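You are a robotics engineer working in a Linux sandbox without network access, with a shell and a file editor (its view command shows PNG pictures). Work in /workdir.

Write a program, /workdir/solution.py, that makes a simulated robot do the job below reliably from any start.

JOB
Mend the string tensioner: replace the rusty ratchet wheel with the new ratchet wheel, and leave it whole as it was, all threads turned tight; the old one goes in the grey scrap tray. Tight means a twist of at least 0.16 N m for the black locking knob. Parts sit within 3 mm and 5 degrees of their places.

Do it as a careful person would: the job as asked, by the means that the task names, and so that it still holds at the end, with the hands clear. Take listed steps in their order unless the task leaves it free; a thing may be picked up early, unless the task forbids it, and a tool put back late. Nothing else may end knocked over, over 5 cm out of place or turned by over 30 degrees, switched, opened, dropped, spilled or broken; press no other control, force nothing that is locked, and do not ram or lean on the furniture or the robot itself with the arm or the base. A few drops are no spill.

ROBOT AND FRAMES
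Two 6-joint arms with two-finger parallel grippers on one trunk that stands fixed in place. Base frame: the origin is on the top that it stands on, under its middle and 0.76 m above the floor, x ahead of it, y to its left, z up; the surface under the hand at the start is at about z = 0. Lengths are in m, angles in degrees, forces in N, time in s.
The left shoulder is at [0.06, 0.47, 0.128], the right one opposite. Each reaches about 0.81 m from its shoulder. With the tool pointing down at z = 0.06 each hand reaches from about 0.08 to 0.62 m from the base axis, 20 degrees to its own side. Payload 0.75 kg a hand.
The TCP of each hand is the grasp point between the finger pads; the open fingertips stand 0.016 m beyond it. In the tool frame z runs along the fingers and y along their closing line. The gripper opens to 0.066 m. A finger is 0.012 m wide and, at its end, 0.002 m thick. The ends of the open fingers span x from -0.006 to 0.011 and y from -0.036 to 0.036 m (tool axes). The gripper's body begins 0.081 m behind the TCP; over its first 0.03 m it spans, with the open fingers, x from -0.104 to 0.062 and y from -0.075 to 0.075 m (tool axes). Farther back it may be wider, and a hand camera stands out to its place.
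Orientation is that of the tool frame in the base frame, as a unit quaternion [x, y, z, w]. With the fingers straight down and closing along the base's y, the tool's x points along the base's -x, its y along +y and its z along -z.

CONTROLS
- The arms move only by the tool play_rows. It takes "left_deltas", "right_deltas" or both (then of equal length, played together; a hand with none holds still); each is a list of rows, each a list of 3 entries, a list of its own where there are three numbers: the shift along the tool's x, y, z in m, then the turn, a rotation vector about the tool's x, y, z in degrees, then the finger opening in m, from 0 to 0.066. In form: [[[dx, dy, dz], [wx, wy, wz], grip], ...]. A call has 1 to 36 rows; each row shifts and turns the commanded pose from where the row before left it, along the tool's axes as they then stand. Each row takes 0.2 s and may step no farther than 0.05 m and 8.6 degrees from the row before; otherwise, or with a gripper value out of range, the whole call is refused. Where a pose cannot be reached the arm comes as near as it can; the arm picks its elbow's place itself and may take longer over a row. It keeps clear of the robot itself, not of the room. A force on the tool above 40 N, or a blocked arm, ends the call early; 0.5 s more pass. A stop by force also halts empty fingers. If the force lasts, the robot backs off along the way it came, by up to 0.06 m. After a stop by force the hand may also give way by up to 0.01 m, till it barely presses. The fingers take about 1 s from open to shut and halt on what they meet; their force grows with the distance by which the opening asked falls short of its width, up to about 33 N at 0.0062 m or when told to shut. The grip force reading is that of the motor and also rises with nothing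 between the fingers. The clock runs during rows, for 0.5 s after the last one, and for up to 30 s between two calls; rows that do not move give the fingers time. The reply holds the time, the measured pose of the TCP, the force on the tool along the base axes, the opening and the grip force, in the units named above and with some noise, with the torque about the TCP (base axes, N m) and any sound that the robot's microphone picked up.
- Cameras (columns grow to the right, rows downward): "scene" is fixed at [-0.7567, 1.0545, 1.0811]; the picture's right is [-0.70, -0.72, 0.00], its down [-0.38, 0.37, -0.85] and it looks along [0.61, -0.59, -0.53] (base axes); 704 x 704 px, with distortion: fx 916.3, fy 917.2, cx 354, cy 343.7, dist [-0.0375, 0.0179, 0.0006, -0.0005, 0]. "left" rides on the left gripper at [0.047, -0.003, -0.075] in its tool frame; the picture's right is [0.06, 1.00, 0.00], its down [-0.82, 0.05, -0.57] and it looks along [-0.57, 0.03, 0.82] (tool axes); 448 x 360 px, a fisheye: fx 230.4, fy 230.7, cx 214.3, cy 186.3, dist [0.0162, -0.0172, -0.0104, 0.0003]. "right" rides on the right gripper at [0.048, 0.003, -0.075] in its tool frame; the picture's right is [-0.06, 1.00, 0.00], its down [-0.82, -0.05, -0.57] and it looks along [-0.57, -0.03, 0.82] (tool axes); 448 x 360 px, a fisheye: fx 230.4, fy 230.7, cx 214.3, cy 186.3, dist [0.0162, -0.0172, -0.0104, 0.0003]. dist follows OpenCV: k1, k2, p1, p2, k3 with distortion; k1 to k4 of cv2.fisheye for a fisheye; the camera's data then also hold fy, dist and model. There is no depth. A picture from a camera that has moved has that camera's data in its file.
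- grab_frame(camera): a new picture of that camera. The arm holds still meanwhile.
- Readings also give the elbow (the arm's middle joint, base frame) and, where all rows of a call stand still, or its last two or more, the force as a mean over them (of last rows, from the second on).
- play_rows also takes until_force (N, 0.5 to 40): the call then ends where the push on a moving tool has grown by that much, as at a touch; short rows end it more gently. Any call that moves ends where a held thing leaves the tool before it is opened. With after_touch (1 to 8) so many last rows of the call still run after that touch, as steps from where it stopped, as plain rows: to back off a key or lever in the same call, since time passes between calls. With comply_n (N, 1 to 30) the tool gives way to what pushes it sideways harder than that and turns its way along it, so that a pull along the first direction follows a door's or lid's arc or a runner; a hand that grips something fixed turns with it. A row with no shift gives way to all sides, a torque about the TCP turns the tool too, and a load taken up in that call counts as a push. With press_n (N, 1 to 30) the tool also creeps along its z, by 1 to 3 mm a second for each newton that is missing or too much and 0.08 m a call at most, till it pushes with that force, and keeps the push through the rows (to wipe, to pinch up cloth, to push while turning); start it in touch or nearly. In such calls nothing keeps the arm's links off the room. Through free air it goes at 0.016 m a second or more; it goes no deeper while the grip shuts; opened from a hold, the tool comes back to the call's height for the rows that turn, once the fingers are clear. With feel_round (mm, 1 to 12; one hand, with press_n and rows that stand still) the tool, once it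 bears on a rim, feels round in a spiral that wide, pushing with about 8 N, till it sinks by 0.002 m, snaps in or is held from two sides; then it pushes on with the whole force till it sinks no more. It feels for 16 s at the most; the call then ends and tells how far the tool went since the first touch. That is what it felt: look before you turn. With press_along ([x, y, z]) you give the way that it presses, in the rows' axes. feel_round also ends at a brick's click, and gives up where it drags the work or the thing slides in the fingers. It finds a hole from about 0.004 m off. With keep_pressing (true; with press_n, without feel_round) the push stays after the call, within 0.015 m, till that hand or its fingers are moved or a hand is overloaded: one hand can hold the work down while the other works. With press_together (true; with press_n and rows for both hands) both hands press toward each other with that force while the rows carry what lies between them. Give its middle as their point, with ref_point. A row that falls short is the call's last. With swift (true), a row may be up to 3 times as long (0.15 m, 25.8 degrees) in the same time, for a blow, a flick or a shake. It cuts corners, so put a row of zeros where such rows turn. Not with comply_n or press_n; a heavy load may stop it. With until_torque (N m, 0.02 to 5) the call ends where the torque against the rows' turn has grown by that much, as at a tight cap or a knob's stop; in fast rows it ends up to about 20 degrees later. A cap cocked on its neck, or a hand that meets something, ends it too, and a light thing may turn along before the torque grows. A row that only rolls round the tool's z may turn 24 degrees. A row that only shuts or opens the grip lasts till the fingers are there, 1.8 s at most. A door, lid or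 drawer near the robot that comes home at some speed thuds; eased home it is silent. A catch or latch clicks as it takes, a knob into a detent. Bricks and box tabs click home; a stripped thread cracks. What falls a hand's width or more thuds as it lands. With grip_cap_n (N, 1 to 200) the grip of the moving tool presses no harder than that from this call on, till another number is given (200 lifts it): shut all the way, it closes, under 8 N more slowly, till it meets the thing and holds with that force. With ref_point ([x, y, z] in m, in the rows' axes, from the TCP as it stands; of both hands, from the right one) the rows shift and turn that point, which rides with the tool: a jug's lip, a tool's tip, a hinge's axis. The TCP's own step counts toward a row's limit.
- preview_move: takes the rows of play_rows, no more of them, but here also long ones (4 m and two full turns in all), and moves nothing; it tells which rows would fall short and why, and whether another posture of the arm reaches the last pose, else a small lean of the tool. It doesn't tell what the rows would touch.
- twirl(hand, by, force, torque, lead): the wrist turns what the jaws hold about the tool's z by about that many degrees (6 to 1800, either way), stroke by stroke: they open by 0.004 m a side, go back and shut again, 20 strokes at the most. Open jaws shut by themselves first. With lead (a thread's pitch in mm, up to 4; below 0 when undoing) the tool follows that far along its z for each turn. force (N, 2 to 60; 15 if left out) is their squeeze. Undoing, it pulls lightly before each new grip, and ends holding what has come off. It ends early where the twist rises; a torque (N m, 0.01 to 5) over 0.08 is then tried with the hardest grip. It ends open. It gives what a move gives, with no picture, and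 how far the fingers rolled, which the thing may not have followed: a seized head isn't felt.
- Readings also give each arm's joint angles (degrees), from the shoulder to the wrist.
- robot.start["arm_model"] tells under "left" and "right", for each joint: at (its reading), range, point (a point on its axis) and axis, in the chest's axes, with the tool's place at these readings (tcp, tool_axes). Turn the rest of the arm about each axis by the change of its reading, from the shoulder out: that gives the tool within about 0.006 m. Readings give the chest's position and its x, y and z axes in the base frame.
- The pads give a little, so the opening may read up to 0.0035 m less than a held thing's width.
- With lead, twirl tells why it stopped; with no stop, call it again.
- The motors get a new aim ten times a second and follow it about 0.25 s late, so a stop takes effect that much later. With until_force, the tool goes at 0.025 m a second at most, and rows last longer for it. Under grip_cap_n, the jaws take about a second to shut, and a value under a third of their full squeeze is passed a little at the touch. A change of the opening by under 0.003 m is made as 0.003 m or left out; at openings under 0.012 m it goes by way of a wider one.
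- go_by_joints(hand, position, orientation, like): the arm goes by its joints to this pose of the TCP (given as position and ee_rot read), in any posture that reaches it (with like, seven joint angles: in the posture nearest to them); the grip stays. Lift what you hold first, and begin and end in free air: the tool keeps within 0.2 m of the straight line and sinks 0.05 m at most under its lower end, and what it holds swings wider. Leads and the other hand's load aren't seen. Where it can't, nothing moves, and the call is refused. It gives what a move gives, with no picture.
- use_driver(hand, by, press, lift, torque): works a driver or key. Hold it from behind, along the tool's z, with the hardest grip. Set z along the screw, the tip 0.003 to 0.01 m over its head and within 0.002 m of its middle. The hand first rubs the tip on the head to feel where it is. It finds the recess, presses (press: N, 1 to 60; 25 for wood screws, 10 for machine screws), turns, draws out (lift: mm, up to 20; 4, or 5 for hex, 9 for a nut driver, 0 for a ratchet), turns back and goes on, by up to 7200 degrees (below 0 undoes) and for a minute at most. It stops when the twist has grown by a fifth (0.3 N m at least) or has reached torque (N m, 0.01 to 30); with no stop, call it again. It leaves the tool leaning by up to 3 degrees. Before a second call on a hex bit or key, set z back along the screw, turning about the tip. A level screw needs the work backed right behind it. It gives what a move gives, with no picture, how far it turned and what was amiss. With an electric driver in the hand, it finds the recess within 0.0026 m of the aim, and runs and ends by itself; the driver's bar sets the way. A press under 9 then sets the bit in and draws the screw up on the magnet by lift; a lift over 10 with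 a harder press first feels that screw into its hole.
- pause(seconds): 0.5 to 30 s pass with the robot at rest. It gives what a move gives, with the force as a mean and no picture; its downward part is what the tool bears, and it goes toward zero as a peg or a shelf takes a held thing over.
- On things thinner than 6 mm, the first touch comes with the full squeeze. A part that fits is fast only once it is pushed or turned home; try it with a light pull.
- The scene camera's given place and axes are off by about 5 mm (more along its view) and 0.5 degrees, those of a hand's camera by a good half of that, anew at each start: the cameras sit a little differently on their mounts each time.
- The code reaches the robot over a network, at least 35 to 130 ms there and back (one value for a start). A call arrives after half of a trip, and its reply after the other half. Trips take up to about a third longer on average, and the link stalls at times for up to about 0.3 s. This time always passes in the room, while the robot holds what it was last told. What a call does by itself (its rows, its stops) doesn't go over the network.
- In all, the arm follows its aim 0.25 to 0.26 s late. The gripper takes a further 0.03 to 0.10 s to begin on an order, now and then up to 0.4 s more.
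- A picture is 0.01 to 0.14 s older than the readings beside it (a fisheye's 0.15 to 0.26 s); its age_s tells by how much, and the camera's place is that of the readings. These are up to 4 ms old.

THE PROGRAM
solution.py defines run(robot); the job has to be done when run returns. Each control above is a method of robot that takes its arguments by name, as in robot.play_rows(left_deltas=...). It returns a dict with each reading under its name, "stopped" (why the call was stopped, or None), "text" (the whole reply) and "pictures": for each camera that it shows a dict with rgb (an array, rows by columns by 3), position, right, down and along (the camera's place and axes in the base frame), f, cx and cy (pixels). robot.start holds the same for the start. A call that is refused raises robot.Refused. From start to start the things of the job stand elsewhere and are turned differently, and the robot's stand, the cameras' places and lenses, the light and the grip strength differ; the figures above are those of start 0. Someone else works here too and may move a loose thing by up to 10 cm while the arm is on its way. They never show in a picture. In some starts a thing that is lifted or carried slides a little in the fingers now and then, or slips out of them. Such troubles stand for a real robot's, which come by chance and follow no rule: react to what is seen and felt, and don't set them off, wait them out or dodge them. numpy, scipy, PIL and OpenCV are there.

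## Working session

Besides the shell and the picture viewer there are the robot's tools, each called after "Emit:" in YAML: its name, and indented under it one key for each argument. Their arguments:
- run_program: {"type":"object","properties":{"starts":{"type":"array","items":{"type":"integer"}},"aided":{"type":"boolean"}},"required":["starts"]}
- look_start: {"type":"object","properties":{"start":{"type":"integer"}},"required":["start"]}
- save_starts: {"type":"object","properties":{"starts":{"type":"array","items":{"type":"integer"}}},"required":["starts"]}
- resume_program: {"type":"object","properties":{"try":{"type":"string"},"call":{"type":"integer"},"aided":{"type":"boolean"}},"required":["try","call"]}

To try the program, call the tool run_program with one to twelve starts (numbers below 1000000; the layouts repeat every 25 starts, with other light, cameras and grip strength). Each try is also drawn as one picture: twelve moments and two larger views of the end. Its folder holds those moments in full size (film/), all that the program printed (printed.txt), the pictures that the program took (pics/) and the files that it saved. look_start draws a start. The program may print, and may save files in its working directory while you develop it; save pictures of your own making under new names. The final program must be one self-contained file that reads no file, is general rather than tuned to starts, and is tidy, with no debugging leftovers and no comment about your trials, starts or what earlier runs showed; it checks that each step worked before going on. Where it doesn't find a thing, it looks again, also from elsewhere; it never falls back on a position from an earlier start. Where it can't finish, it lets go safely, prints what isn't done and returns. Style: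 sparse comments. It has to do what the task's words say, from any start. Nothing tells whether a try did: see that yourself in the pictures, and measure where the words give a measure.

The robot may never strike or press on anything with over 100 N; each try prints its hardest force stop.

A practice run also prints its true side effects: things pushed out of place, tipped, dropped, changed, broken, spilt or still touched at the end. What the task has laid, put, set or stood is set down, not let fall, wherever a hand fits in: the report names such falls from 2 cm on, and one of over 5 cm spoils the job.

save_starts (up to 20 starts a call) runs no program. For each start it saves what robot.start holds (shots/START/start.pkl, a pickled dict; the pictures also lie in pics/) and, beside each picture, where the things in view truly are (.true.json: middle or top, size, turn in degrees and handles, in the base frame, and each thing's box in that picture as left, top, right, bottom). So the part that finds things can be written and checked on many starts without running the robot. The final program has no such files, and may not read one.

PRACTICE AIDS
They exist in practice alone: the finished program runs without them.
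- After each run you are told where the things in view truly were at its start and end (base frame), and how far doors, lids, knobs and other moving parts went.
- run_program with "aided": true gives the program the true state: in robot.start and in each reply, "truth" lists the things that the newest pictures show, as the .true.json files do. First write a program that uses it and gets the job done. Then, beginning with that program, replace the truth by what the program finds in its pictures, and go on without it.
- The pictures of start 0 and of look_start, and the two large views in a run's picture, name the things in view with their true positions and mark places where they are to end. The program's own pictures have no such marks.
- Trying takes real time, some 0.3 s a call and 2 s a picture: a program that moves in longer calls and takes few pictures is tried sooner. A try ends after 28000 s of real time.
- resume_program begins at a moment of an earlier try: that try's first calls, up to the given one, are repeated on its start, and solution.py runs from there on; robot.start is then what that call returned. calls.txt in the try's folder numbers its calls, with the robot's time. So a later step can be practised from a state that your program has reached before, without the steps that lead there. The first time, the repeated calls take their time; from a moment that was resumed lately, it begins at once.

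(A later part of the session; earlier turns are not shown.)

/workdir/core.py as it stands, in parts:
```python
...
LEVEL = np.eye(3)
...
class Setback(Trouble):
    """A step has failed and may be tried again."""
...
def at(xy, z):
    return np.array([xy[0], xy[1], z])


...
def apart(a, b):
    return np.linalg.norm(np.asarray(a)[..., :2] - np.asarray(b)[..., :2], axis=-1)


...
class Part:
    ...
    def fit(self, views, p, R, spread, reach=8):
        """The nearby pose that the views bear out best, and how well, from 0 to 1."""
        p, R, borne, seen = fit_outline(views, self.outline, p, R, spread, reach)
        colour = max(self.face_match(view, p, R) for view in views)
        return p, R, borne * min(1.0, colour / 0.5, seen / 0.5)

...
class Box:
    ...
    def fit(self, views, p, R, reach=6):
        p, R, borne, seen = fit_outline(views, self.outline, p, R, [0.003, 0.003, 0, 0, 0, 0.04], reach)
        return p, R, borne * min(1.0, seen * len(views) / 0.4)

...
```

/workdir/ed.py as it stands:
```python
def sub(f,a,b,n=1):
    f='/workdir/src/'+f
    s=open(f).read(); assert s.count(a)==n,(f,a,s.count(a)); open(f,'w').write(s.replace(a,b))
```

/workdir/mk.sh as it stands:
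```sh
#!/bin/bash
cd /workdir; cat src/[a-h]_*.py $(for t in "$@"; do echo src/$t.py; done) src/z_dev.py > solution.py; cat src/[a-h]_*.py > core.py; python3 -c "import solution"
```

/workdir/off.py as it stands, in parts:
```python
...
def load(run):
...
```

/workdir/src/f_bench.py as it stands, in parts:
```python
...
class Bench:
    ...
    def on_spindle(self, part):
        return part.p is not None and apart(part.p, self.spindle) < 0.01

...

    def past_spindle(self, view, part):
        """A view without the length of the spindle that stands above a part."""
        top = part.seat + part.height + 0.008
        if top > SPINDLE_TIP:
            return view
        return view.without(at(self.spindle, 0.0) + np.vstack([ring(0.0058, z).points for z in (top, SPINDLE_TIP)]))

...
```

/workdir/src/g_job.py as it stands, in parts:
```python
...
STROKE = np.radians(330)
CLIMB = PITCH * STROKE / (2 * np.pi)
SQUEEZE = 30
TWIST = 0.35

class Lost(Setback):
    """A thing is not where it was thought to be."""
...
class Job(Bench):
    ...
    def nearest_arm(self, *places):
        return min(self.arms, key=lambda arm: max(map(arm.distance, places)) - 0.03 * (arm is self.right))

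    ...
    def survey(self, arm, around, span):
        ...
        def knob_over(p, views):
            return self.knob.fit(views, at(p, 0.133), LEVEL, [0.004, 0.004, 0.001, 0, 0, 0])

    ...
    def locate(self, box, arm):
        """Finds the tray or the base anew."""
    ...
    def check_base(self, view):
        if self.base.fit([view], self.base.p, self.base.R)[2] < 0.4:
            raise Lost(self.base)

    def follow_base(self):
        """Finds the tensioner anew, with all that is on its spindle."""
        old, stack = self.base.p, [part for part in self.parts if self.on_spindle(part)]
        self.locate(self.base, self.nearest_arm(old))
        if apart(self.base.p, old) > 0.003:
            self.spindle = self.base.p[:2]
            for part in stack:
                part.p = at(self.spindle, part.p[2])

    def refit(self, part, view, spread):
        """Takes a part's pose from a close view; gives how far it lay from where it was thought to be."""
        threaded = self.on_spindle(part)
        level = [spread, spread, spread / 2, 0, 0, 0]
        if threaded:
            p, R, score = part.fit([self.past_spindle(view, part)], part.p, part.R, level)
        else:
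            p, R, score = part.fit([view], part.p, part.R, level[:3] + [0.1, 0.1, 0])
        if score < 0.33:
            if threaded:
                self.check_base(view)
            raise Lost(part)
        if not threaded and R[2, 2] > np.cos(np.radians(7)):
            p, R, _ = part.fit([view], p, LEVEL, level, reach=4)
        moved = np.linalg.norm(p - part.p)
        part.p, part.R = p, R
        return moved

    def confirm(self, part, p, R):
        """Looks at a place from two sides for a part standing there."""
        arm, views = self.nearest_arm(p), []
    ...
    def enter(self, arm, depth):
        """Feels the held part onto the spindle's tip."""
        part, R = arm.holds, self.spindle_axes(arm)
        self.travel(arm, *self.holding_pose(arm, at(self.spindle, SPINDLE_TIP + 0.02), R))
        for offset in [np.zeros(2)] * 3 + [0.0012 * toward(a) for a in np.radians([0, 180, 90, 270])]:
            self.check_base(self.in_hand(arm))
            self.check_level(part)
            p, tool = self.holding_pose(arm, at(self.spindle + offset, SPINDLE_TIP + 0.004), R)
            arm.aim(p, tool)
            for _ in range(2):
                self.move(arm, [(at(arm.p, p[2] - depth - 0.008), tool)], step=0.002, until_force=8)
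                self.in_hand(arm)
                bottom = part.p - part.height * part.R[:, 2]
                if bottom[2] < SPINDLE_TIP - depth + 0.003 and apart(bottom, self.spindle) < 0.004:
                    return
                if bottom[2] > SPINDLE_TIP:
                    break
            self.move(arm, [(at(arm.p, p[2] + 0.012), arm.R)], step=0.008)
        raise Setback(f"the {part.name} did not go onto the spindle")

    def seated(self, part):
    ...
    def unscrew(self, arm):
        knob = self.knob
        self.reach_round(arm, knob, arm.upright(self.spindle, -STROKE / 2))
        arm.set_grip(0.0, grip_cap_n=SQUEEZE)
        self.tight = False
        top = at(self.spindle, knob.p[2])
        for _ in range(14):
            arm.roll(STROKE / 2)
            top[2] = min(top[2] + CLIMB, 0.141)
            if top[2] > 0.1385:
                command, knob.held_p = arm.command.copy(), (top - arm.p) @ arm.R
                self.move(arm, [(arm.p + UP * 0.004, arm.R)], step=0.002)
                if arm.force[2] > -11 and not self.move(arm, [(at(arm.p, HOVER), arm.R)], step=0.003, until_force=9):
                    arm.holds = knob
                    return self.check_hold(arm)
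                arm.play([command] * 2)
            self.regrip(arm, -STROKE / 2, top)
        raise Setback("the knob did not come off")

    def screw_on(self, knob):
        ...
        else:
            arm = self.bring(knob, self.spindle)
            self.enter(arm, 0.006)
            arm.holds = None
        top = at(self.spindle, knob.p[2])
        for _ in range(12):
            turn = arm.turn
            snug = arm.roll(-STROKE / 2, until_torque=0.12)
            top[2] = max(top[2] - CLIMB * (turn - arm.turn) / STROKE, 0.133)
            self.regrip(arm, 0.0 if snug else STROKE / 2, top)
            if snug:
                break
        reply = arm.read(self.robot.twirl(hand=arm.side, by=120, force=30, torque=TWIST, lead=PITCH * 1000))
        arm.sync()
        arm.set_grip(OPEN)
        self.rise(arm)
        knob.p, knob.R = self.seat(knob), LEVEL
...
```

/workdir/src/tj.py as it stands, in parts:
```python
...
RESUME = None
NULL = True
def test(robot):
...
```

```bash
cd /workdir && python3 - <<'E'
from ed import sub
sub('g_job.py','SQUEEZE = 30\n','KNOB_SEATED, KNOB_FREE = 0.133, 0.141  # heights of its top\nSQUEEZE = 30\n')
sub('g_job.py','at(p, 0.133), LEVEL','at(p, KNOB_SEATED), LEVEL')
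sub('g_job.py','''            top[2] = min(top[2] + CLIMB, 0.141)
            if top[2] > 0.1385:
''','''            top[2] = min(top[2] + CLIMB, KNOB_FREE)
            if top[2] > KNOB_FREE - CLIMB / 2:
''')
sub('g_job.py','/ STROKE, 0.133)','/ STROKE, KNOB_SEATED)')
sub('g_job.py','''        """Finds the tensioner anew, with all that is on its spindle."""
        old, stack = self.base.p, [part for part in self.parts if self.on_spindle(part)]
        self.locate(self.base, self.nearest_arm(old))
        if apart(self.base.p, old) > 0.003:
            self.spindle = self.base.p[:2]
            for part in stack:
                part.p = at(self.spindle, part.p[2])
''','''        """Finds the tensioner anew, and its spindle by the uppermost part."""
        stack = [part for part in self.parts if self.on_spindle(part) and not part.lost]
        self.locate(self.base, self.nearest_arm(self.spindle))
        self.shift_spindle(self.base.p[:2] - self.spindle)
        if stack and self.confirm(stack[-1], stack[-1].p, LEVEL):
            self.shift_spindle(stack[-1].p[:2] - self.spindle)
''')
sub('g_job.py','''        moved = np.linalg.norm(p - part.p)
        part.p, part.R = p, R
''','''        moved = np.linalg.norm(p - part.p)
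        if threaded and part is not self.knob:
            # The base stands loose and may creep.
            self.shift_spindle((p[:2] - self.spindle) * (0.7 if apart(p, self.spindle) > 0.0025 else 0.15))
        part.p, part.R = p, R
''')
sub('f_bench.py','''    def past_spindle(self''','''    def shift_spindle(self, shift):
        stack = [part for part in self.parts if self.on_spindle(part)]
        self.spindle = self.spindle + shift
        self.base.p = at(self.spindle, self.base.height)
        for part in stack:
            part.p = at(self.spindle, part.p[2])

    def past_spindle(self''')
sub('g_job.py','''        raise Setback(f"the {part.name} did not go onto the spindle")
''','''        self.base.lost = True
        raise Setback(f"the {part.name} did not go onto the spindle")
''')
sub('tj.py','NULL = True','NULL = False')
E
./mk.sh tj; sed -n '/def free_hand/,/def persist/p' src/g_job.py
```

```text
    def free_hand(self):
        arm = self.active
        if arm:
            if not arm.holds:
                arm.set_grip(OPEN)
            self.rise(arm)
            if arm.holds:
                self.lay_aside(arm, [self.nearest_arm(self.spindle), arm], arm.p)

    def recover(self):
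        self.free_hand()
        if self.base.lost:
            self.follow_base()
        for part in self.parts:
            if part.lost:
                self.search(part)

    def persist(self, step, part):
```

```bash
cd /workdir && python3 - <<'E'
from ed import sub
sub('g_job.py','''        if self.base.fit([view], self.base.p, self.base.R)[2] < 0.4:
            raise Lost(self.base)
''','''        _, R, score = self.base.fit([view], self.base.p, self.base.R)
        if score < 0.4:
            raise Lost(self.base)
        self.base.R = R
''')
E
./mk.sh tj
```

```text
(no output)
```

Emit:
run_program:
  starts: [18,43,51,56,57,60,62,63,64,66,69,74]
  aided: true

```text
start 18: the program ran to its end; ended at 772 s after 440 calls; force stops 0; side effects: none; picture: runs/024_start18/film.png
truly, at the start (base frame, m): tensioner base middle [0.219, -0.142, 0.061], turned -87.0 degrees; new ratchet wheel middle [0.286, 0.18, 0.015], turned 177.0 degrees; brass drum half middle [0.219, -0.142, 0.052], turned -87.0 degrees; blue drum half middle [0.219, -0.142, 0.066], turned -87.0 degrees; white nylon collar middle [0.219, -0.142, 0.081], turned -87.0 degrees; red hand wheel middle [0.219, -0.142, 0.098], turned -87.0 degrees; black locking knob middle [0.219, -0.142, 0.12], turned -87.0 degrees; rusty ratchet wheel middle [0.219, -0.142, 0.038], turned -87.0 degrees; winder scrap top [0.348, -0.333, 0.004], turned -83.0 degrees; grey scrap tray middle [0.348, -0.333, 0.016], turned -83.0 degrees; stringing awl middle [0.396, 0.617, 0.006], turned 70.0 degrees; string hook middle [0.403, 0.553, 0.006], turned 96.0 degrees; tensioner leaflet middle [0.538, -0.195, 0.133], turned -88.0 degrees; spare part board middle [0.252, 0.226, 0.01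], turned -104.0 degrees
truly, at the end (base frame, m): tensioner base middle [0.219, -0.143, 0.061], turned -87.0 degrees; new ratchet wheel middle [0.22, -0.144, 0.038], turned 148.0 degrees; brass drum half middle [0.219, -0.144, 0.052], turned -88.0 degrees; blue drum half middle [0.219, -0.144, 0.066], turned -88.0 degrees; white nylon collar middle [0.22, -0.144, 0.081], turned -102.0 degrees; red hand wheel middle [0.22, -0.143, 0.098], turned -89.0 degrees; black locking knob middle [0.219, -0.143, 0.12], turned -74.0 degrees; rusty ratchet wheel middle [0.347, -0.331, 0.012], turned -174.0 degrees; winder scrap top [0.348, -0.333, 0.004], turned -83.0 degrees; spare part board middle [0.252, 0.226, 0.01], turned -104.0 degrees; grey scrap tray middle [0.348, -0.333, 0.016], turned -83.0 degrees; tensioner leaflet middle [0.538, -0.195, 0.133], turned -88.0 degrees
done

start 43: the program ran to its end; ended at 943 s after 560 calls; force stops 0; side effects: none; picture: runs/024_start43/film.png
truly, at the start (base frame, m): tensioner base middle [0.219, -0.143, 0.061], turned -87.0 degrees; new ratchet wheel middle [0.286, 0.18, 0.015], turned 177.0 degrees; brass drum half middle [0.219, -0.143, 0.052], turned -87.0 degrees; blue drum half middle [0.219, -0.143, 0.066], turned -87.0 degrees; white nylon collar middle [0.219, -0.143, 0.081], turned -87.0 degrees; red hand wheel middle [0.219, -0.143, 0.098], turned -87.0 degrees; black locking knob middle [0.219, -0.143, 0.12], turned -87.0 degrees; rusty ratchet wheel middle [0.219, -0.143, 0.038], turned -87.0 degrees; winder scrap top [0.348, -0.334, 0.004], turned -83.0 degrees; grey scrap tray middle [0.348, -0.334, 0.016], turned -83.0 degrees; tensioner leaflet middle [0.538, -0.195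, 0.133], turned -88.0 degrees; stringing awl middle [0.396, 0.617, 0.006], turned 70.0 degrees; string hook middle [0.403, 0.553, 0.006], turned 96.0 degrees; spare part board middle [0.252, 0.225, 0.01], turned -104.0 degrees
truly, at the end (base frame, m): tensioner base middle [0.218, -0.143, 0.061], turned -87.0 degrees; new ratchet wheel middle [0.218, -0.143, 0.038], turned -153.0 degrees; brass drum half middle [0.218, -0.143, 0.052], turned -80.0 degrees; blue drum half middle [0.218, -0.143, 0.066], turned 177.0 degrees; white nylon collar middle [0.218, -0.143, 0.081], turned -79.0 degrees; red hand wheel middle [0.218, -0.143, 0.098], turned -79.0 degrees; black locking knob middle [0.218, -0.143, 0.12], turned -98.0 degrees; rusty ratchet wheel middle [0.349, -0.332, 0.012], turned -170.0 degrees; winder scrap top [0.348, -0.334, 0.004], turned -83.0 degrees; spare part board middle [0.252, 0.226, 0.01], turned -104.0 degrees; grey scrap tray middle [0.348, -0.334, 0.016], turned -83.0 degrees; string hook middle [0.403, 0.553, 0.006], turned 96.0 degrees; stringing awl middle [0.396, 0.617, 0.006], turned 70.0 degrees; tensioner leaflet middle [0.538, -0.195, 0.133], turned -88.0 degrees
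Trying again: the fingers did not come round the brass drum half.
Trying again: the fingers did not come round the brass drum half.
Trying again: the red hand wheel is held askew.
done

start 51: the program ran to its end; ended at 820 s after 430 calls; force stops 0; side effects: none; picture: runs/024_start51/film.png
truly, at the start (base frame, m): tensioner base middle [0.191, -0.048, 0.061], turned -97.0 degrees; new ratchet wheel middle [0.123, 0.212, 0.015], turned 118.0 degrees; brass drum half middle [0.191, -0.048, 0.052], turned -97.0 degrees; blue drum half middle [0.191, -0.048, 0.066], turned -97.0 degrees; white nylon collar middle [0.191, -0.048, 0.081], turned -97.0 degrees; red hand wheel middle [0.191, -0.048, 0.098], turned -97.0 degrees; black locking knob middle [0.191, -0.048, 0.12], turned -97.0 degrees; rusty ratchet wheel middle [0.191, -0.048, 0.038], turned -97.0 degrees; winder scrap top [0.219, -0.351, 0.004], turned -58.0 degrees; string hook middle [0.303, 0.603, 0.006], turned 96.0 degrees; grey scrap tray middle [0.219, -0.351, 0.016], turned -58.0 degrees; stringing awl middle [0.296, 0.667, 0.006], turned 70.0 degrees; purple racket string middle [0.54, 0.457, 0.001]; spare part board middle [0.169, 0.207, 0.01], turned -67.0 degrees; torn-off packet strip middle [0.514, 0.664, 0.0], its own corners [[0.563, 0.64, 0.0], [0.569, 0.658, 0.0], [0.465, 0.688, 0.0], [0.46, 0.67, 0.0]], 100% lying open; clipper lever middle [0.408, 0.772, 0.013], turned to -0.0 degrees (shut 0.0, open 16.0)
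truly, at the end (base frame, m): tensioner base middle [0.192, -0.049, 0.061], turned -97.0 degrees; new ratchet wheel middle [0.192, -0.049, 0.038], turned 177.0 degrees; brass drum half middle [0.192, -0.048, 0.052], turned -98.0 degrees; blue drum half middle [0.192, -0.049, 0.066], turned -107.0 degrees; white nylon collar middle [0.192, -0.049, 0.081], turned -107.0 degrees; red hand wheel middle [0.192, -0.049, 0.098], turned 143.0 degrees; black locking knob middle [0.192, -0.049, 0.12], turned -112.0 degrees; rusty ratchet wheel middle [0.219, -0.349, 0.012], turned -149.0 degrees; winder scrap top [0.219, -0.351, 0.004], turned -58.0 degrees; grey scrap tray middle [0.219, -0.351, 0.016], turned -58.0 degrees; string hook middle [0.303, 0.603, 0.006], turned 96.0 degrees; stringing awl middle [0.296, 0.667, 0.006], turned 70.0 degrees; purple racket string middle [0.54, 0.457, 0.001]; tensioner leaflet middle [0.434, -0.052, 0.133], turned -94.0 degrees
truly, parts that move: clipper lever turns from 0 (shut) to 16 (open) degrees: -0 at the start, -0 to -0 on the way, -0 at the end
Trying again: the new ratchet wheel is not where it should be.
Trying again: the red hand wheel is not where it should be.
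Trying again: the knob is not tight yet.
done

start 56: the program ran to its end; ended at 682 s after 385 calls; force stops 0; side effects: none; picture: runs/024_start56/film.png
truly, at the start (base frame, m): tensioner base middle [0.164, -0.066, 0.061], turned -76.0 degrees; new ratchet wheel middle [0.227, 0.272, 0.015], turned -77.0 degrees; brass drum half middle [0.164, -0.066, 0.052], turned -76.0 degrees; blue drum half middle [0.164, -0.066, 0.066], turned -76.0 degrees; white nylon collar middle [0.164, -0.066, 0.081], turned -76.0 degrees; red hand wheel middle [0.164, -0.066, 0.098], turned -76.0 degrees; black locking knob middle [0.164, -0.066, 0.12], turned -76.0 degrees; rusty ratchet wheel middle [0.164, -0.066, 0.038], turned -76.0 degrees; winder scrap top [0.305, -0.309, 0.004], turned -91.0 degrees; string hook middle [0.403, 0.603, 0.006], turned 96.0 degrees; stringing awl middle [0.396, 0.667, 0.006], turned 70.0 degrees; grey scrap tray middle [0.305, -0.309, 0.016], turned -91.0 degrees; spare part board middle [0.273, 0.267, 0.01], turned -67.0 degrees; tensioner leaflet middle [0.52, -0.155, 0.133], turned -89.0 degrees
truly, at the end (base frame, m): tensioner base middle [0.163, -0.069, 0.061], turned -75.0 degrees; new ratchet wheel middle [0.163, -0.068, 0.038], turned -165.0 degrees; brass drum half middle [0.163, -0.069, 0.052], turned -74.0 degrees; blue drum half middle [0.163, -0.069, 0.066], turned -74.0 degrees; white nylon collar middle [0.163, -0.068, 0.081], turned -82.0 degrees; red hand wheel middle [0.163, -0.069, 0.098], turned -63.0 degrees; black locking knob middle [0.163, -0.069, 0.12], turned -84.0 degrees; rusty ratchet wheel middle [0.306, -0.308, 0.012], turned 179.0 degrees; winder scrap top [0.305,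 -0.309, 0.004], turned -91.0 degrees; grey scrap tray middle [0.305, -0.309, 0.016], turned -91.0 degrees; spare part board middle [0.273, 0.267, 0.01], turned -67.0 degrees; string hook middle [0.403, 0.603, 0.006], turned 96.0 degrees; stringing awl middle [0.396, 0.667, 0.006], turned 70.0 degrees; tensioner leaflet middle [0.52, -0.155, 0.133], turned -89.0 degrees
done

start 57: the program ran to its end; ended at 704 s after 414 calls; force stops 0; side effects: none; picture: runs/024_start57/film.png
truly, at the start (base frame, m): tensioner base middle [0.202, -0.097, 0.061], turned -101.0 degrees; new ratchet wheel middle [0.241, 0.255, 0.016], turned -43.0 degrees; brass drum half middle [0.202, -0.097, 0.052], turned -101.0 degrees; blue drum half middle [0.202, -0.097, 0.066], turned -101.0 degrees; white nylon collar middle [0.202, -0.097, 0.081], turned -101.0 degrees; red hand wheel middle [0.202, -0.097, 0.098], turned -101.0 degrees; black locking knob middle [0.202, -0.097, 0.12], turned -101.0 degrees; rusty ratchet wheel middle [0.202, -0.097, 0.038], turned -101.0 degrees; winder scrap top [0.299, -0.337, 0.004], turned -63.0 degrees; string hook middle [0.403, 0.603, 0.006], turned 96.0 degrees; stringing awl middle [0.396, 0.667, 0.006], turned 70.0 degrees; grey scrap tray middle [0.299, -0.337, 0.016], turned -63.0 degrees; spare part board middle [0.212, 0.246, 0.01], turned -124.0 degrees
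truly, at the end (base frame, m): tensioner base middle [0.202, -0.097, 0.061], turned -101.0 degrees; new ratchet wheel middle [0.202, -0.096, 0.038], turned -165.0 degrees; brass drum half middle [0.203, -0.096, 0.052], turned -101.0 degrees; blue drum half middle [0.203, -0.096, 0.066], turned -111.0 degrees; white nylon collar middle [0.203, -0.096, 0.081], turned -93.0 degrees; red hand wheel middle [0.203, -0.096, 0.098], turned -33.0 degrees; black locking knob middle [0.202, -0.097, 0.12], turned -133.0 degrees; rusty ratchet wheel middle [0.301, -0.336, 0.012], turned -154.0 degrees; winder scrap top [0.299, -0.337, 0.004], turned -63.0 degrees; grey scrap tray middle [0.299, -0.337, 0.016], turned -63.0 degrees; spare part board middle [0.211, 0.246, 0.01], turned -124.0 degrees; string hook middle [0.403, 0.603, 0.006], turned 96.0 degrees; tensioner leaflet middle [0.519, -0.095, 0.133], turned -90.0 degrees
done

start 60: the program ran to its end; ended at 752 s after 427 calls; force stops 0; side effects: none; picture: runs/024_start60/film.png
truly, at the start (base frame, m): tensioner base middle [0.25, -0.099, 0.061], turned -96.0 degrees; new ratchet wheel middle [0.217, 0.254, 0.016], turned 103.0 degrees; brass drum half middle [0.25, -0.099, 0.052], turned -96.0 degrees; blue drum half middle [0.25, -0.099, 0.066], turned -96.0 degrees; white nylon collar middle [0.25, -0.099, 0.081], turned -96.0 degrees; red hand wheel middle [0.25, -0.099, 0.098], turned -96.0 degrees; black locking knob middle [0.25, -0.099, 0.12], turned -96.0 degrees; rusty ratchet wheel middle [0.25, -0.099, 0.038], turned -96.0 degrees; winder scrap top [0.3, -0.324, 0.004], turned -75.0 degrees; string hook middle [0.403, 0.603, 0.006], turned 96.0 degrees; stringing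 awl middle [0.396, 0.667, 0.006], turned 70.0 degrees; grey scrap tray middle [0.3, -0.324, 0.016], turned -75.0 degrees; purple racket string middle [0.64, 0.457, 0.001]; spare part board middle [0.25, 0.234, 0.01], turned -75.0 degrees; torn-off packet strip middle [0.615, 0.664, 0.0], its own corners [[0.664, 0.639, 0.0], [0.669, 0.658, 0.0], [0.565, 0.688, 0.0], [0.56, 0.67, 0.0]], 100% lying open; clipper lever middle [0.508, 0.772, 0.013], turned to -0.0 degrees (shut 0.0, open 16.0)
truly, at the end (base frame, m): tensioner base middle [0.25, -0.099, 0.061], turned -97.0 degrees; new ratchet wheel middle [0.251, -0.099, 0.038], turned 99.0 degrees; brass drum half middle [0.25, -0.099, 0.052], turned -104.0 degrees; blue drum half middle [0.25, -0.099, 0.066], turned 143.0 degrees; white nylon collar middle [0.25, -0.099, 0.081], turned -146.0 degrees; red hand wheel middle [0.25, -0.099, 0.098], turned -105.0 degrees; black locking knob middle [0.25, -0.099, 0.12], turned -106.0 degrees; rusty ratchet wheel middle [0.3, -0.321, 0.012], turned -166.0 degrees; winder scrap top [0.3, -0.324, 0.004], turned -75.0 degrees; grey scrap tray middle [0.3, -0.324, 0.016], turned -75.0 degrees; spare part board middle [0.25, 0.234, 0.01], turned -75.0 degrees; string hook middle [0.403, 0.603, 0.006], turned 96.0 degrees; stringing awl middle [0.396, 0.667, 0.006], turned 70.0 degrees; tensioner leaflet middle [0.513, -0.076, 0.133], turned -93.0 degrees
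truly, parts that move: clipper lever turns from 0 (shut) to 16 (open) degrees: -0 at the start, -0 to -0 on the way, -0 at the end
Trying again: the blue drum half is not where it should be.
done

start 62: the program ran to its end; ended at 807 s after 459 calls; force stops 0; side effects: none; picture: runs/024_start62/film.png
truly, at the start (base frame, m): tensioner base middle [0.195, -0.133, 0.061], turned -123.0 degrees; new ratchet wheel middle [0.151, 0.239, 0.016], turned -132.0 degrees; brass drum half middle [0.195, -0.133, 0.052], turned -123.0 degrees; blue drum half middle [0.195, -0.133, 0.066], turned -123.0 degrees; white nylon collar middle [0.195, -0.133, 0.081], turned -123.0 degrees; red hand wheel middle [0.195, -0.133, 0.098], turned -123.0 degrees; black locking knob middle [0.195, -0.133, 0.12], turned -123.0 degrees; rusty ratchet wheel middle [0.195, -0.133, 0.038], turned -123.0 degrees; winder scrap top [0.24, -0.352, 0.004], turned -77.0 degrees; string hook middle [0.303, 0.553, 0.006], turned 96.0 degrees; stringing awl middle [0.296, 0.617, 0.006], turned 70.0 degrees; grey scrap tray middle [0.24, -0.352, 0.016], turned -77.0 degrees; purple racket string middle [0.54, 0.407, 0.001]; torn-off packet strip middle [0.514, 0.614, 0.0], its own corners [[0.563, 0.59, 0.0], [0.569, 0.608, 0.0], [0.465, 0.638, 0.0], [0.46, 0.62, 0.0]], 100% lying open; clipper lever middle [0.408, 0.722, 0.013], turned to -0.0 degrees (shut 0.0, open 16.0); nail clipper middle [0.409, 0.72, 0.005], turned 107.0 degrees
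truly, at the end (base frame, m): tensioner base middle [0.194, -0.134, 0.061], turned -123.0 degrees; new ratchet wheel middle [0.194, -0.133, 0.038], turned -50.0 degrees; brass drum half middle [0.194, -0.133, 0.052], turned -132.0 degrees; blue drum half middle [0.194, -0.134, 0.066], turned -117.0 degrees; white nylon collar middle [0.194, -0.134, 0.081], turned -130.0 degrees; red hand wheel middle [0.194, -0.133, 0.098], turned -121.0 degrees; black locking knob middle [0.194, -0.134, 0.12], turned -162.0 degrees; rusty ratchet wheel middle [0.241, -0.35, 0.012], turned -167.0 degrees; winder scrap top [0.24, -0.352, 0.004], turned -77.0 degrees; grey scrap tray middle [0.24, -0.352, 0.016], turned -77.0 degrees; spare part board middle [0.148, 0.209, 0.01], turned -70.0 degrees; string hook middle [0.303, 0.553, 0.006], turned 96.0 degrees; stringing awl middle [0.296, 0.617, 0.006], turned 70.0 degrees; purple racket string middle [0.54, 0.407, 0.001]; tensioner leaflet middle [0.442, -0.09, 0.133], turned -88.0 degrees
truly, parts that move: clipper lever turns from 0 (shut) to 16 (open) degrees: -0 at the start, -0 to -0 on the way, -0 at the end
Trying again: the rusty ratchet wheel is not where it should be.
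Trying again: the new ratchet wheel is not where it should be.
done

start 63: the program ran to its end; ended at 758 s after 425 calls; force stops 0; side effects: none; picture: runs/024_start63/film.png
truly, at the start (base frame, m): tensioner base middle [0.195, -0.065, 0.061], turned -109.0 degrees; new ratchet wheel middle [0.275, 0.186, 0.015], turned 0.0 degrees; brass drum half middle [0.195, -0.065, 0.052], turned -109.0 degrees; blue drum half middle [0.195, -0.065, 0.066], turned -109.0 degrees; white nylon collar middle [0.195, -0.065, 0.081], turned -109.0 degrees; red hand wheel middle [0.195, -0.065, 0.098], turned -109.0 degrees; black locking knob middle [0.195, -0.065, 0.12], turned -109.0 degrees; rusty ratchet wheel middle [0.195, -0.065, 0.038], turned -109.0 degrees; winder scrap top [0.367, -0.31, 0.004], turned -68.0 degrees; grey scrap tray middle [0.367, -0.31, 0.016], turned -68.0 degrees; string hook middle [0.453, 0.553, 0.006], turned 96.0 degrees; stringing awl middle [0.446, 0.617, 0.006], turned 70.0 degrees; tensioner leaflet middle [0.56, -0.119, 0.133], turned -88.0 degrees; clipper lever middle [0.558, 0.722, 0.013], turned to -0.0 degrees (shut 0.0, open 16.0); nail clipper middle [0.559, 0.72, 0.005], turned 107.0 degrees; purple racket string middle [0.69, 0.407, 0.001]
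truly, at the end (base frame, m): tensioner base middle [0.194, -0.066, 0.061], turned -108.0 degrees; new ratchet wheel middle [0.194, -0.065, 0.038], turned -42.0 degrees; brass drum half middle [0.194, -0.065, 0.052], turned 21.0 degrees; blue drum half middle [0.194, -0.065, 0.066], turned -115.0 degrees; white nylon collar middle [0.194, -0.065, 0.081], turned -107.0 degrees; red hand wheel middle [0.194, -0.065, 0.098], turned -116.0 degrees; black locking knob middle [0.194, -0.066, 0.12], turned -131.0 degrees; rusty ratchet wheel middle [0.367, -0.307, 0.012], turned -157.0 degrees; winder scrap top [0.367, -0.31, 0.004], turned -68.0 degrees; grey scrap tray middle [0.367, -0.31, 0.016], turned -68.0 degrees; spare part board middle [0.308, 0.154, 0.01], turned -81.0 degrees; tensioner leaflet middle [0.56, -0.119, 0.133], turned -88.0 degrees
truly, parts that move: clipper lever turns from 0 (shut) to 16 (open) degrees: -0 at the start, -0 to -0 on the way, -0 at the end
done

start 64: the program ran to its end; ended at 680 s after 368 calls; force stops 0; side effects: none; picture: runs/024_start64/film.png
truly, at the start (base frame, m): tensioner base middle [0.233, 0.03, 0.061], turned -97.0 degrees; new ratchet wheel middle [0.292, 0.231, 0.015], turned 58.0 degrees; brass drum half middle [0.233, 0.03, 0.052], turned -97.0 degrees; blue drum half middle [0.233, 0.03, 0.066], turned -97.0 degrees; white nylon collar middle [0.233, 0.03, 0.081], turned -97.0 degrees; red hand wheel middle [0.233, 0.03, 0.098], turned -97.0 degrees; black locking knob middle [0.233, 0.03, 0.12], turned -97.0 degrees; rusty ratchet wheel middle [0.233, 0.03, 0.038], turned -97.0 degrees; winder scrap top [0.292, -0.267, 0.004], turned -68.0 degrees; grey scrap tray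 middle [0.292, -0.267, 0.016], turned -68.0 degrees; tensioner leaflet middle [0.524, -0.069, 0.133], turned -90.0 degrees; spare part board middle [0.231, 0.243, 0.01], turned -55.0 degrees
truly, at the end (base frame, m): tensioner base middle [0.234, 0.031, 0.061], turned -96.0 degrees; new ratchet wheel middle [0.233, 0.031, 0.038], turned -17.0 degrees; brass drum half middle [0.233, 0.031, 0.052], turned -96.0 degrees; blue drum half middle [0.234, 0.031, 0.066], turned 159.0 degrees; white nylon collar middle [0.233, 0.031, 0.081], turned -95.0 degrees; red hand wheel middle [0.234, 0.031, 0.098], turned -96.0 degrees; black locking knob middle [0.234, 0.031, 0.12], turned -158.0 degrees; rusty ratchet wheel middle [0.292, -0.265, 0.012], turned -158.0 degrees; winder scrap top [0.292, -0.267, 0.004], turned -68.0 degrees; spare part board middle [0.231, 0.243, 0.01], turned -55.0 degrees; grey scrap tray middle [0.292, -0.267, 0.016], turned -68.0 degrees
done

start 66: the program ran to its end; ended at 678 s after 398 calls; force stops 0; side effects: none; picture: runs/024_start66/film.png
truly, at the start (base frame, m): tensioner base middle [0.166, -0.082, 0.061], turned -118.0 degrees; new ratchet wheel middle [0.238, 0.144, 0.016], turned -15.0 degrees; brass drum half middle [0.166, -0.082, 0.052], turned -118.0 degrees; blue drum half middle [0.166, -0.082, 0.066], turned -118.0 degrees; white nylon collar middle [0.166, -0.082, 0.081], turned -118.0 degrees; red hand wheel middle [0.166, -0.082, 0.098], turned -118.0 degrees; black locking knob middle [0.166, -0.082, 0.12], turned -118.0 degrees; rusty ratchet wheel middle [0.166, -0.082, 0.038], turned -118.0 degrees; winder scrap top [0.231, -0.394, 0.004], turned -117.0 degrees; grey scrap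 tray middle [0.231, -0.394, 0.016], turned -117.0 degrees; string hook middle [0.353, 0.553, 0.006], turned 96.0 degrees; stringing awl middle [0.346, 0.617, 0.006], turned 70.0 degrees; tensioner leaflet middle [0.455, -0.209, 0.133], turned -89.0 degrees; purple racket string middle [0.59, 0.407, 0.001]; torn-off packet strip middle [0.565, 0.614, 0.0], its own corners [[0.614, 0.589, 0.0], [0.619, 0.608, 0.0], [0.515, 0.638, 0.0], [0.51, 0.62, 0.0]], 100% lying open
truly, at the end (base frame, m): tensioner base middle [0.166, -0.084, 0.061], turned -119.0 degrees; new ratchet wheel middle [0.166, -0.084, 0.038], turned -93.0 degrees; brass drum half middle [0.166, -0.083, 0.052], turned -120.0 degrees; blue drum half middle [0.165, -0.083, 0.066], turned -127.0 degrees; white nylon collar middle [0.165, -0.084, 0.081], turned -119.0 degrees; red hand wheel middle [0.166, -0.084, 0.098], turned -119.0 degrees; black locking knob middle [0.166, -0.084, 0.12], turned -174.0 degrees; rusty ratchet wheel middle [0.233, -0.392, 0.012], turned 152.0 degrees; winder scrap top [0.231, -0.394, 0.004], turned -117.0 degrees; grey scrap tray middle [0.231, -0.394, 0.016], turned -117.0 degrees; spare part board middle [0.205, 0.154, 0.01], turned -69.0 degrees; string hook middle [0.353, 0.553, 0.006], turned 96.0 degrees; tensioner leaflet middle [0.455, -0.209, 0.133], turned -89.0 degrees; stringing awl middle [0.346, 0.617, 0.006], turned 70.0 degrees; purple racket string middle [0.59, 0.407, 0.001]
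done

start 69: the program ran to its end; ended at 678 s after 376 calls; force stops 0; side effects: none; picture: runs/024_start69/film.png
truly, at the start (base frame, m): tensioner base middle [0.237, 0.041, 0.061], turned -56.0 degrees; new ratchet wheel middle [0.275, 0.28, 0.016], turned 35.0 degrees; brass drum half middle [0.237, 0.041, 0.052], turned -56.0 degrees; blue drum half middle [0.237, 0.041, 0.066], turned -56.0 degrees; white nylon collar middle [0.237, 0.041, 0.081], turned -56.0 degrees; red hand wheel middle [0.237, 0.041, 0.098], turned -56.0 degrees; black locking knob middle [0.237, 0.041, 0.12], turned -56.0 degrees; rusty ratchet wheel middle [0.237, 0.041, 0.038], turned -56.0 degrees; winder scrap top [0.293, -0.277, 0.004], turned -62.0 degrees; grey scrap tray middle [0.293, -0.277, 0.016], turned -62.0 degrees; spare part board middle [0.257, 0.247, 0.01], turned -90.0 degrees; tensioner leaflet middle [0.513, -0.025, 0.133], turned -88.0 degrees
truly, at the end (base frame, m): tensioner base middle [0.235, 0.042, 0.061], turned -57.0 degrees; new ratchet wheel middle [0.235, 0.042, 0.038], turned 63.0 degrees; brass drum half middle [0.235, 0.042, 0.052], turned -58.0 degrees; blue drum half middle [0.235, 0.042, 0.066], turned -58.0 degrees; white nylon collar middle [0.235, 0.041, 0.081], turned -59.0 degrees; red hand wheel middle [0.235, 0.041, 0.098], turned -58.0 degrees; black locking knob middle [0.235, 0.042, 0.12], turned -89.0 degrees; rusty ratchet wheel middle [0.293, -0.276, 0.012], turned -154.0 degrees; winder scrap top [0.293, -0.277, 0.004], turned -62.0 degrees; grey scrap tray middle [0.293, -0.277, 0.016], turned -62.0 degrees; spare part board middle [0.256, 0.247, 0.01], turned -90.0 degrees
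done

start 74: the program ran to its end; ended at 811 s after 458 calls; force stops 0; side effects: none; picture: runs/024_start74/film.png
truly, at the start (base frame, m): tensioner base middle [0.169, -0.111, 0.061], turned -83.0 degrees; new ratchet wheel middle [0.223, 0.224, 0.016], turned -82.0 degrees; brass drum half middle [0.169, -0.111, 0.052], turned -83.0 degrees; blue drum half middle [0.169, -0.111, 0.066], turned -83.0 degrees; white nylon collar middle [0.169, -0.111, 0.081], turned -83.0 degrees; red hand wheel middle [0.169, -0.111, 0.098], turned -83.0 degrees; black locking knob middle [0.169, -0.111, 0.12], turned -83.0 degrees; rusty ratchet wheel middle [0.169, -0.111, 0.038], turned -83.0 degrees; winder scrap top [0.289, -0.325, 0.004], turned -80.0 degrees; grey scrap tray middle [0.289, -0.325, 0.016], turned -80.0 degrees; string hook middle [0.403, 0.603, 0.006], turned 96.0 degrees; stringing awl middle [0.396, 0.667, 0.006], turned 70.0 degrees; tensioner leaflet middle [0.511, -0.106, 0.133], turned -88.0 degrees; spare part board middle [0.223, 0.224, 0.01], turned -82.0 degrees
truly, at the end (base frame, m): tensioner base middle [0.168, -0.112, 0.061], turned -82.0 degrees; new ratchet wheel middle [0.168, -0.112, 0.038], turned -174.0 degrees; brass drum half middle [0.169, -0.112, 0.052], turned -82.0 degrees; blue drum half middle [0.168, -0.111, 0.066], turned -83.0 degrees; white nylon collar middle [0.169, -0.111, 0.081], turned -81.0 degrees; red hand wheel middle [0.169, -0.111, 0.098], turned -83.0 degrees; black locking knob middle [0.168, -0.112, 0.12], turned -77.0 degrees; rusty ratchet wheel middle [0.289, -0.324, 0.012], turned -170.0 degrees; winder scrap top [0.289, -0.325, 0.004], turned -80.0 degrees; grey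 scrap tray middle [0.289, -0.325, 0.016], turned -80.0 degrees; spare part board middle [0.223, 0.224, 0.01], turned -82.0 degrees; string hook middle [0.403, 0.603, 0.006], turned 96.0 degrees; stringing awl middle [0.396, 0.667, 0.006], turned 70.0 degrees; tensioner leaflet middle [0.511, -0.106, 0.133], turned -88.0 degrees
Trying again: the new ratchet wheel is not where it should be.
done
```

```bash
cd /workdir; cp -r src src_024; for d in runs/024*; do echo "$(basename $d) aims $(grep -c ' aim ' $d/notes.txt) $(grep twirl $d/notes.txt | grep -o 'rolled.*' | cut -c1-40 | tr '\n' '|')"; grep -E '!!|search' $d/notes.txt | cut -c1-120; done; python3 - <<'E'
import pickle,glob
for d in sorted(glob.glob('runs/02[234]_*')):
    T=pickle.load(open(d+'/truth.pkl','rb'))
    t={k[:5]:v['tilt'] for k,v in T.items() if k.split()[0] in('new','brass','blue','white','red','black','rusty') and v['tilt']>1}
    if t: print(d,t)
E
```

```text
024_start18 aims 10 rolled: 10.0 strokes: 2 stopped: the twi|
024_start43 aims 9 rolled: 24.0 strokes: 2 stopped: the twi|
300   519 search red hand wheel [0.5 -107.0 18.6] T[4.0 -108.0 9.0] t0
306   529 !! reach_round the fingers did not come round the brass drum half q 0.69
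355   604 !! reach_round the fingers did not come round the brass drum half q 0.69
437   726 !! bring the red hand wheel is held askew q 0.81
024_start51 aims 6 rolled: 97.0 strokes: 5|rolled: 11.0 strokes: 2 stopped: the twi|
198   342 !! refit the new ratchet wheel is not where it should be q 0.31
216   378 search new ratchet wheel [108.9 215.8 23.2] T[123.0 212.0 15.0] t0
302   517 !! refit the red hand wheel is not where it should be q 0.08
319   550 search red hand wheel [56.6 -216.2 19.1] T[62.0 -220.0 9.0] t0
401   759 !! screw_on the knob is not tight yet q 0.81
024_start56 aims 7 rolled: 11.0 strokes: 2 stopped: the twi|
024_start57 aims 6 rolled: 8.0 strokes: 2 stopped: the twis|
024_start60 aims 6 rolled: 7.0 strokes: 2 stopped: the twis|
271   476 !! refit the blue drum half is not where it should be q 0.00
288   507 search blue drum half [130.3 -336.0 15.1] T[140.0 -335.0 7.0] t0
024_start62 aims 7 rolled: 7.0 strokes: 2 stopped: the twis|
175   314 !! check_hold the rusty ratchet wheel is not where it should be q 0.59
183   325 search rusty ratchet wheel [188.2 -127.2 44.1] T[194.0 -133.0 38.0] t0
238   410 !! refit the new ratchet wheel is not where it should be q 0.08
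257   453 search new ratchet wheel [114.2 48.2 16.4] T[126.0 45.0 8.0] t0
024_start63 aims 7 rolled: 7.0 strokes: 2 stopped: the twis|
024_start64 aims 6 rolled: 11.0 strokes: 2 stopped: the twi|
024_start66 aims 6 rolled: 10.0 strokes: 2 stopped: the twi|
024_start69 aims 6 rolled: 7.0 strokes: 2 stopped: the twis|
024_start74 aims 9 rolled: 11.0 strokes: 2 stopped: the twi|
219   382 !! refit the new ratchet wheel is not where it should be q 0.28
238   422 search new ratchet wheel [275.9 24.3 15.0] T[278.0 24.0 8.0] t0
```

```bash
cd /workdir && sed -n '/===== 7/,/===== 11/p' runs/024_start43/notes.txt | grep -v -E 'white|blue|aim' | cut -c1-150 | head -72; grep -E ' roll | twirl|!!' runs/024_start51/notes.txt | tail -12 | cut -c1-120
```

```text
243   425 persist ===== 7 new ratchet wheel T[218.0 -143.0 38.0] t0
246   430 refit brass dru [215.6 -395.0 15.2] tilt [0.0 0.0] moved 0.5 q 0.65 T[215.0 -398.0 7.0] t0
249   434 send each [217.8 -391.1 36.0] F [0. 1. 2.]
251   436 send each [217.7 -391.2 35.7] F [0. 0. 2.]
253   438 send each [217.4 -391.0 35.4] F [1. 0. 2.]
253   438 lower False off [0.8 1.1 16.7] F [1. 0. 2.]
260   450 confirm rusty rat [349.1 -327.2 20.1] True q 0.62 T[349.0 -332.0 12.0] t0
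266   460 confirm brass dru [215.6 -395.0 15.2] True q 0.63 T[215.0 -398.0 7.0] t0
284   488 confirm red hand  [75.9 -167.0 18.3] False q 0.42 T[4.0 -108.0 9.0] t0
298   519 send each [-1.3 -107.5 166.4] F [0. 1. 2.]
300   519 confirm red hand  [-0.1 -107.2 17.6] True q 0.74 T[4.0 -108.0 9.0] t0
300   519 search red hand wheel [0.5 -107.0 18.6] T[4.0 -108.0 9.0] t0
306   529 confirm black loc [80.1 -244.1 26.3] True q 0.69 T[82.0 -245.0 13.0] t0
306   529 !! reach_round the fingers did not come round the brass drum half q 0.69
307   531 recover ok
310   539 refit brass dru [217.0 -396.1 12.8] tilt [0.0 0.0] moved 3.4 q 0.71 T[215.0 -398.0 7.0] t0
313   542 send each [219.5 -397.4 46.7] F [-1. -0.  2.]
315   544 send each [219.2 -397.6 46.3] F [ 1. -1.  2.]
317   545 send each [219.2 -397.6 46.1] F [0. 1. 3.]
317   545 lower False off [-0.2 0.5 29.8] F [0. 1. 3.]
324   555 confirm rusty rat [349.2 -327.4 19.7] True q 0.63 T[349.0 -332.0 12.0] t0
330   566 confirm brass dru [217.0 -396.1 12.8] True q 0.61 T[215.0 -398.0 7.0] t0
347   594 send each [-1.8 -106.9 167.1] F [ 0. -1.  3.]
349   594 confirm red hand  [0.5 -107.0 18.6] True q 0.74 T[4.0 -108.0 9.0] t0
355   604 confirm black loc [80.3 -244.1 26.3] True q 0.69 T[82.0 -245.0 13.0] t0
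355   604 !! reach_round the fingers did not come round the brass drum half q 0.69
356   606 recover ok
359   610 refit brass dru [215.9 -394.9 14.9] tilt [0.0 0.0] moved 0.6 q 0.64 T[215.0 -398.0 7.0] t0
361   615 lower True off [1.5 -0.4 -0.0] F [0. 1. 4.]
362   615 refit brass dru [214.9 -395.1 14.8] tilt [0.0 0.0] moved 1.0 q 0.64 T[215.0 -398.0 7.0] t0
362   615 reach_round right [1.2 1.4 0.0] pitch 1
368   624 in_hand brass dru [214.1 -139.4 153.7] held [0.7 0.3 -0.4] tilt [0.9 0.3] w 47.2 F [-1. -2. -0.] q 0.67 T[217.0 -143.0 146.0] t1
371   630 in_hand brass dru [215.6 -138.9 119.4] held [0.6 0.2 -0.5] tilt [0.5 0.1] w 47.2 F [1. 1. 3.] q 0.66 T[219.0 -143.0 112.0] t1
373   635 send in row 15 the force on the tool change [216.2 -136.6 62.5] F [-0.  1.  7.]
374   636 lower True off [0.6 -0.5 2.5] F [-0.  0.  8.]
377   639 refit brass dru [215.5 -138.7 59.3] tilt [0.0 0.0] moved 1.0 q 0.68 T[218.0 -143.0 52.0] t0
377   639 persist ===== 8 brass drum half T[218.0 -143.0 52.0] t0
382   648 lower True off [0.6 0.9 1.0] F [0. 2. 5.]
383   648 reach_round right [2.1 -0.1 0.7] pitch 1
392   664 send in row 13 the force on the tool change [215.6 -134.6 125.4] F [-0. -0.  6.]
396   667 send in row 3 (he force on the tool changed [215.7 -135.8 123.6] F [0. 1. 3.]
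398   672 lower True off [0.9 -0.5 2.5] F [ 1. -1.  9.]
406   684 lower True off [-0.1 1.0 1.2] F [2. 1. 5.]
407   684 reach_round right [2.1 -0.8 1.0] pitch -0
418   704 lower True off [0.5 -0.7 2.0] F [ 2.  0. 11.]
431   717 refit red hand  [-0.1 -108.8 19.1] tilt [0.0 0.0] moved 1.8 q 0.67 T[4.0 -108.0 9.0] t0
433   721 lower True off [-0.5 0.5 0.9] F [ 1. -7.  2.]
434   721 refit red hand  [-0.5 -108.9 19.0] tilt [0.0 0.0] moved 0.4 q 0.81 T[4.0 -108.0 9.0] t0
434   721 reach_round right [-1.6 -1.6 2.0] pitch -30
437   726 !! bring the red hand wheel is held askew q 0.81
441   732 in_hand red hand  [58.6 -172.1 58.6] held [-0.9 -0.1 1.7] tilt [-30.5 -1.3] w 50.8 F [0. 1. 5.] q 0.70 T[60.0 -172.0 49.0] t3
443   736 lower True off [-0.3 1.8 1.5] F [1. 1. 4.]
446   740 refit red hand  [59.9 -168.6 18.9] tilt [0.0 0.0] moved 2.4 q 0.75 T[61.0 -169.0 9.0] t0
446   740 recover ok
449   743 refit red hand  [58.9 -167.8 18.8] tilt [0.0 0.0] moved 1.3 q 0.78 T[61.0 -169.0 9.0] t0
451   747 lower True off [-0.0 0.3 1.1] F [1. 2. 4.]
452   747 refit red hand  [58.9 -168.0 18.9] tilt [0.0 0.0] moved 0.2 q 0.78 T[61.0 -169.0 9.0] t0
452   747 reach_round right [1.2 -0.9 1.1] pitch -0
458   756 in_hand red hand  [213.2 -140.4 157.9] held [1.2 0.1 0.7] tilt [-0.4 0.0] w 50.2 F [-2. -3. -0.] q 0.75 T[216.0 -144.0 148.0] t0
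461   762 in_hand red hand  [215.1 -139.2 123.7] held [1.2 0.2 0.6] tilt [-0.7 0.1] w 50.2 F [1. 1. 5.] q 0.83 T[218.0 -143.0 114.0] t0
463   764 send in row 6 (he force on the tool changed [216.3 -135.9 110.3] F [-0.  0.  5.]
464   766 lower True off [0.8 -0.9 2.8] F [-0. -0.  7.]
467   769 refit red hand  [215.7 -138.8 107.8] tilt [0.0 0.0] moved 1.0 q 0.81 T[218.0 -143.0 98.0] t0
467   769 persist ===== 11 red hand wheel T[218.0 -143.0 98.0] t0
302   517 !! refit the red hand wheel is not where it should be q 0.08
365   611 roll [183.3 -42.5 142.7] F [1. 6. 8.] Tz 0.04 q6 167
370   624 roll [183.3 -42.4 141.9] F [ 2.  6. -5.] Tz 0.07 q6 167
374   636 roll [183.2 -43.0 142.3] F [ 1.  3. -3.] Tz 0.06 q6 167
379   646 roll [183.4 -43.1 139.9] F [-2. -6.  0.] Tz 0.08 q6 166
383   658 roll [183.2 -41.8 139.3] F [ 1. -0.  3.] Tz 0.07 q6 167
387   668 roll [183.4 -41.8 138.2] F [-0. -4. -0.] Tz 0.0 q6 167
392   678 roll [183.1 -41.9 137.5] F [ 1. -2.  8.] Tz 0.03 q6 166
397   755 twirl None ingers rolled: 97.0 strokes: 5
401   759 !! screw_on the knob is not tight yet q 0.81
412   781 roll [184.7 -41.4 135.3] F [-0. -2.  6.] Tz 0.17 q6 -160
417   802 twirl the twist at the wrist rose to the torque asked for ingers rolled: 11.0 strokes: 2 stopped: the twist at
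```

```bash
cd /workdir && python3 - <<'E'
import pickle
st, log = pickle.load(open('runs/024_start43/log.pkl','rb'))
for j in (248,252,312,361,297,425,426,427):
    n,k,r=log[j-1]
    print(j,n,r.get('right_joint angles'),r.get('right_position'),[l for l in r['text'].splitlines() if 'reach' in l or 'short' in l])
print(st['arm_model']['right']['range'])
st, log = pickle.load(open('runs/024_start51/log.pkl','rb'))
for j in range(391,399):
    n,k,r=log[j-1]
    print(j,n,r['time'],r['right_joint angles'][6],r['right_position'],r['right_gripper_width'],r['right_ft_torque'],[(x['centre'],x['yaw']) for x in r['truth'] if 'knob' in x['name']],(r['stopped']or'')[:50])
E
```

```text
248 play_rows [26.7, -20.6, 0.0, 150.7, -2.5, 51.2, -41.5] [0.2196, -0.3974, 0.0368] ["right hand out of reach, approached as far as the arm can: row 5 (row 5: the arm would meet the robot's body; short by 0.003 m and 0.0 degrees)"]
252 play_rows [26.7, -20.4, 0.0, 150.8, -2.5, 51.0, -41.5] [0.2194, -0.3976, 0.036] ["right hand out of reach, approached as far as the arm can: row 1 (row 1: the arm would meet the robot's body; short by 0.004 m and 0.0 degrees)"]
312 play_rows [23.6, -22.7, 0.0, 149.8, -1.4, 54.3, 67.7] [0.2208, -0.4041, 0.0475] ["right hand out of reach, approached as far as the arm can: row 2 (row 2: the arm would meet the robot's body; short by 0.004 m and 0.0 degrees)"]
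361 play_rows [26.8, -16.4, 0.0, 152.1, -3.4, 46.3, -33.2] [0.2205, -0.3984, 0.0187] []
297 play_rows [99.2, 2.8, 0.0, 98.1, -2.0, 80.4, -3.7] [0.0082, -0.1094, 0.1684] ["right hand out of reach, approached as far as the arm can: row 11 (row 11: the arm would meet the robot's body; short by 0.001 m and 5.0 degrees)"]
425 preview_move None None ["right hand would fall short: row 1, 2 (row 1: the arm would meet the robot's body; short by 0.0 m and 134.0 degrees; another posture of the arm reaches the last pose)"]
426 preview_move None None ["right hand would fall short: row 1, 2 (row 1: the arm would meet the robot's body; short by 0.0 m and 119.0 degrees; another posture of the arm reaches the last pose)"]
427 preview_move None None ["right hand would fall short: row 1, 2 (row 1: the arm would meet the robot's body; short by 0.0 m and 131.0 degrees; another posture of the arm reaches the last pose)"]
[[-175.0, 175.0], [-104.0, 70.0], [0.0, 0.0], [2.0, 178.0], [-175.0, 175.0], [-105.0, 126.0], [-175.0, 175.0]]
391 play_rows 677.8 165.7 [0.1946, -0.0445, 0.1365] 0.0324 [-0.2, 0.11, -0.06] [([0.192, -0.049, 0.12], -102.0)] stopped in row 15 (right hand): the torque grew by
392 go_by_joints 678.5 165.7 [0.1947, -0.0445, 0.1365] 0.0324 [0.02, 0.03, 0.03] [([0.192, -0.049, 0.12], -102.0)] 
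393 play_rows 679.5 165.7 [0.1948, -0.0446, 0.1349] 0.0465 [0.01, 0.03, -0.01] [([0.192, -0.049, 0.12], -102.0)] 
394 play_rows 681.7 2.5 [0.195, -0.0451, 0.1328] 0.0465 [-0.21, 0.1, -0.06] [([0.192, -0.049, 0.12], -102.0)] 
395 play_rows 683.0 2.1 [0.1953, -0.0444, 0.1356] 0.0465 [-0.24, 0.03, 0.0] [([0.192, -0.049, 0.12], -102.0)] 
396 play_rows 684.2 2.1 [0.1953, -0.0446, 0.1357] 0.0329 [-0.21, 0.35, 0.0] [([0.192, -0.049, 0.12], -102.0)] 
397 twirl 755.2 154.8 [0.1981, -0.0467, 0.1197] 0.066 [0.19, 0.0, -0.05] [([0.192, -0.049, 0.12], -114.0)] 
398 go_by_joints 756.0 154.8 [0.1981, -0.0466, 0.1182] 0.066 [0.01, 0.02, 0.0] [([0.192, -0.049, 0.12], -114.0)] 
```

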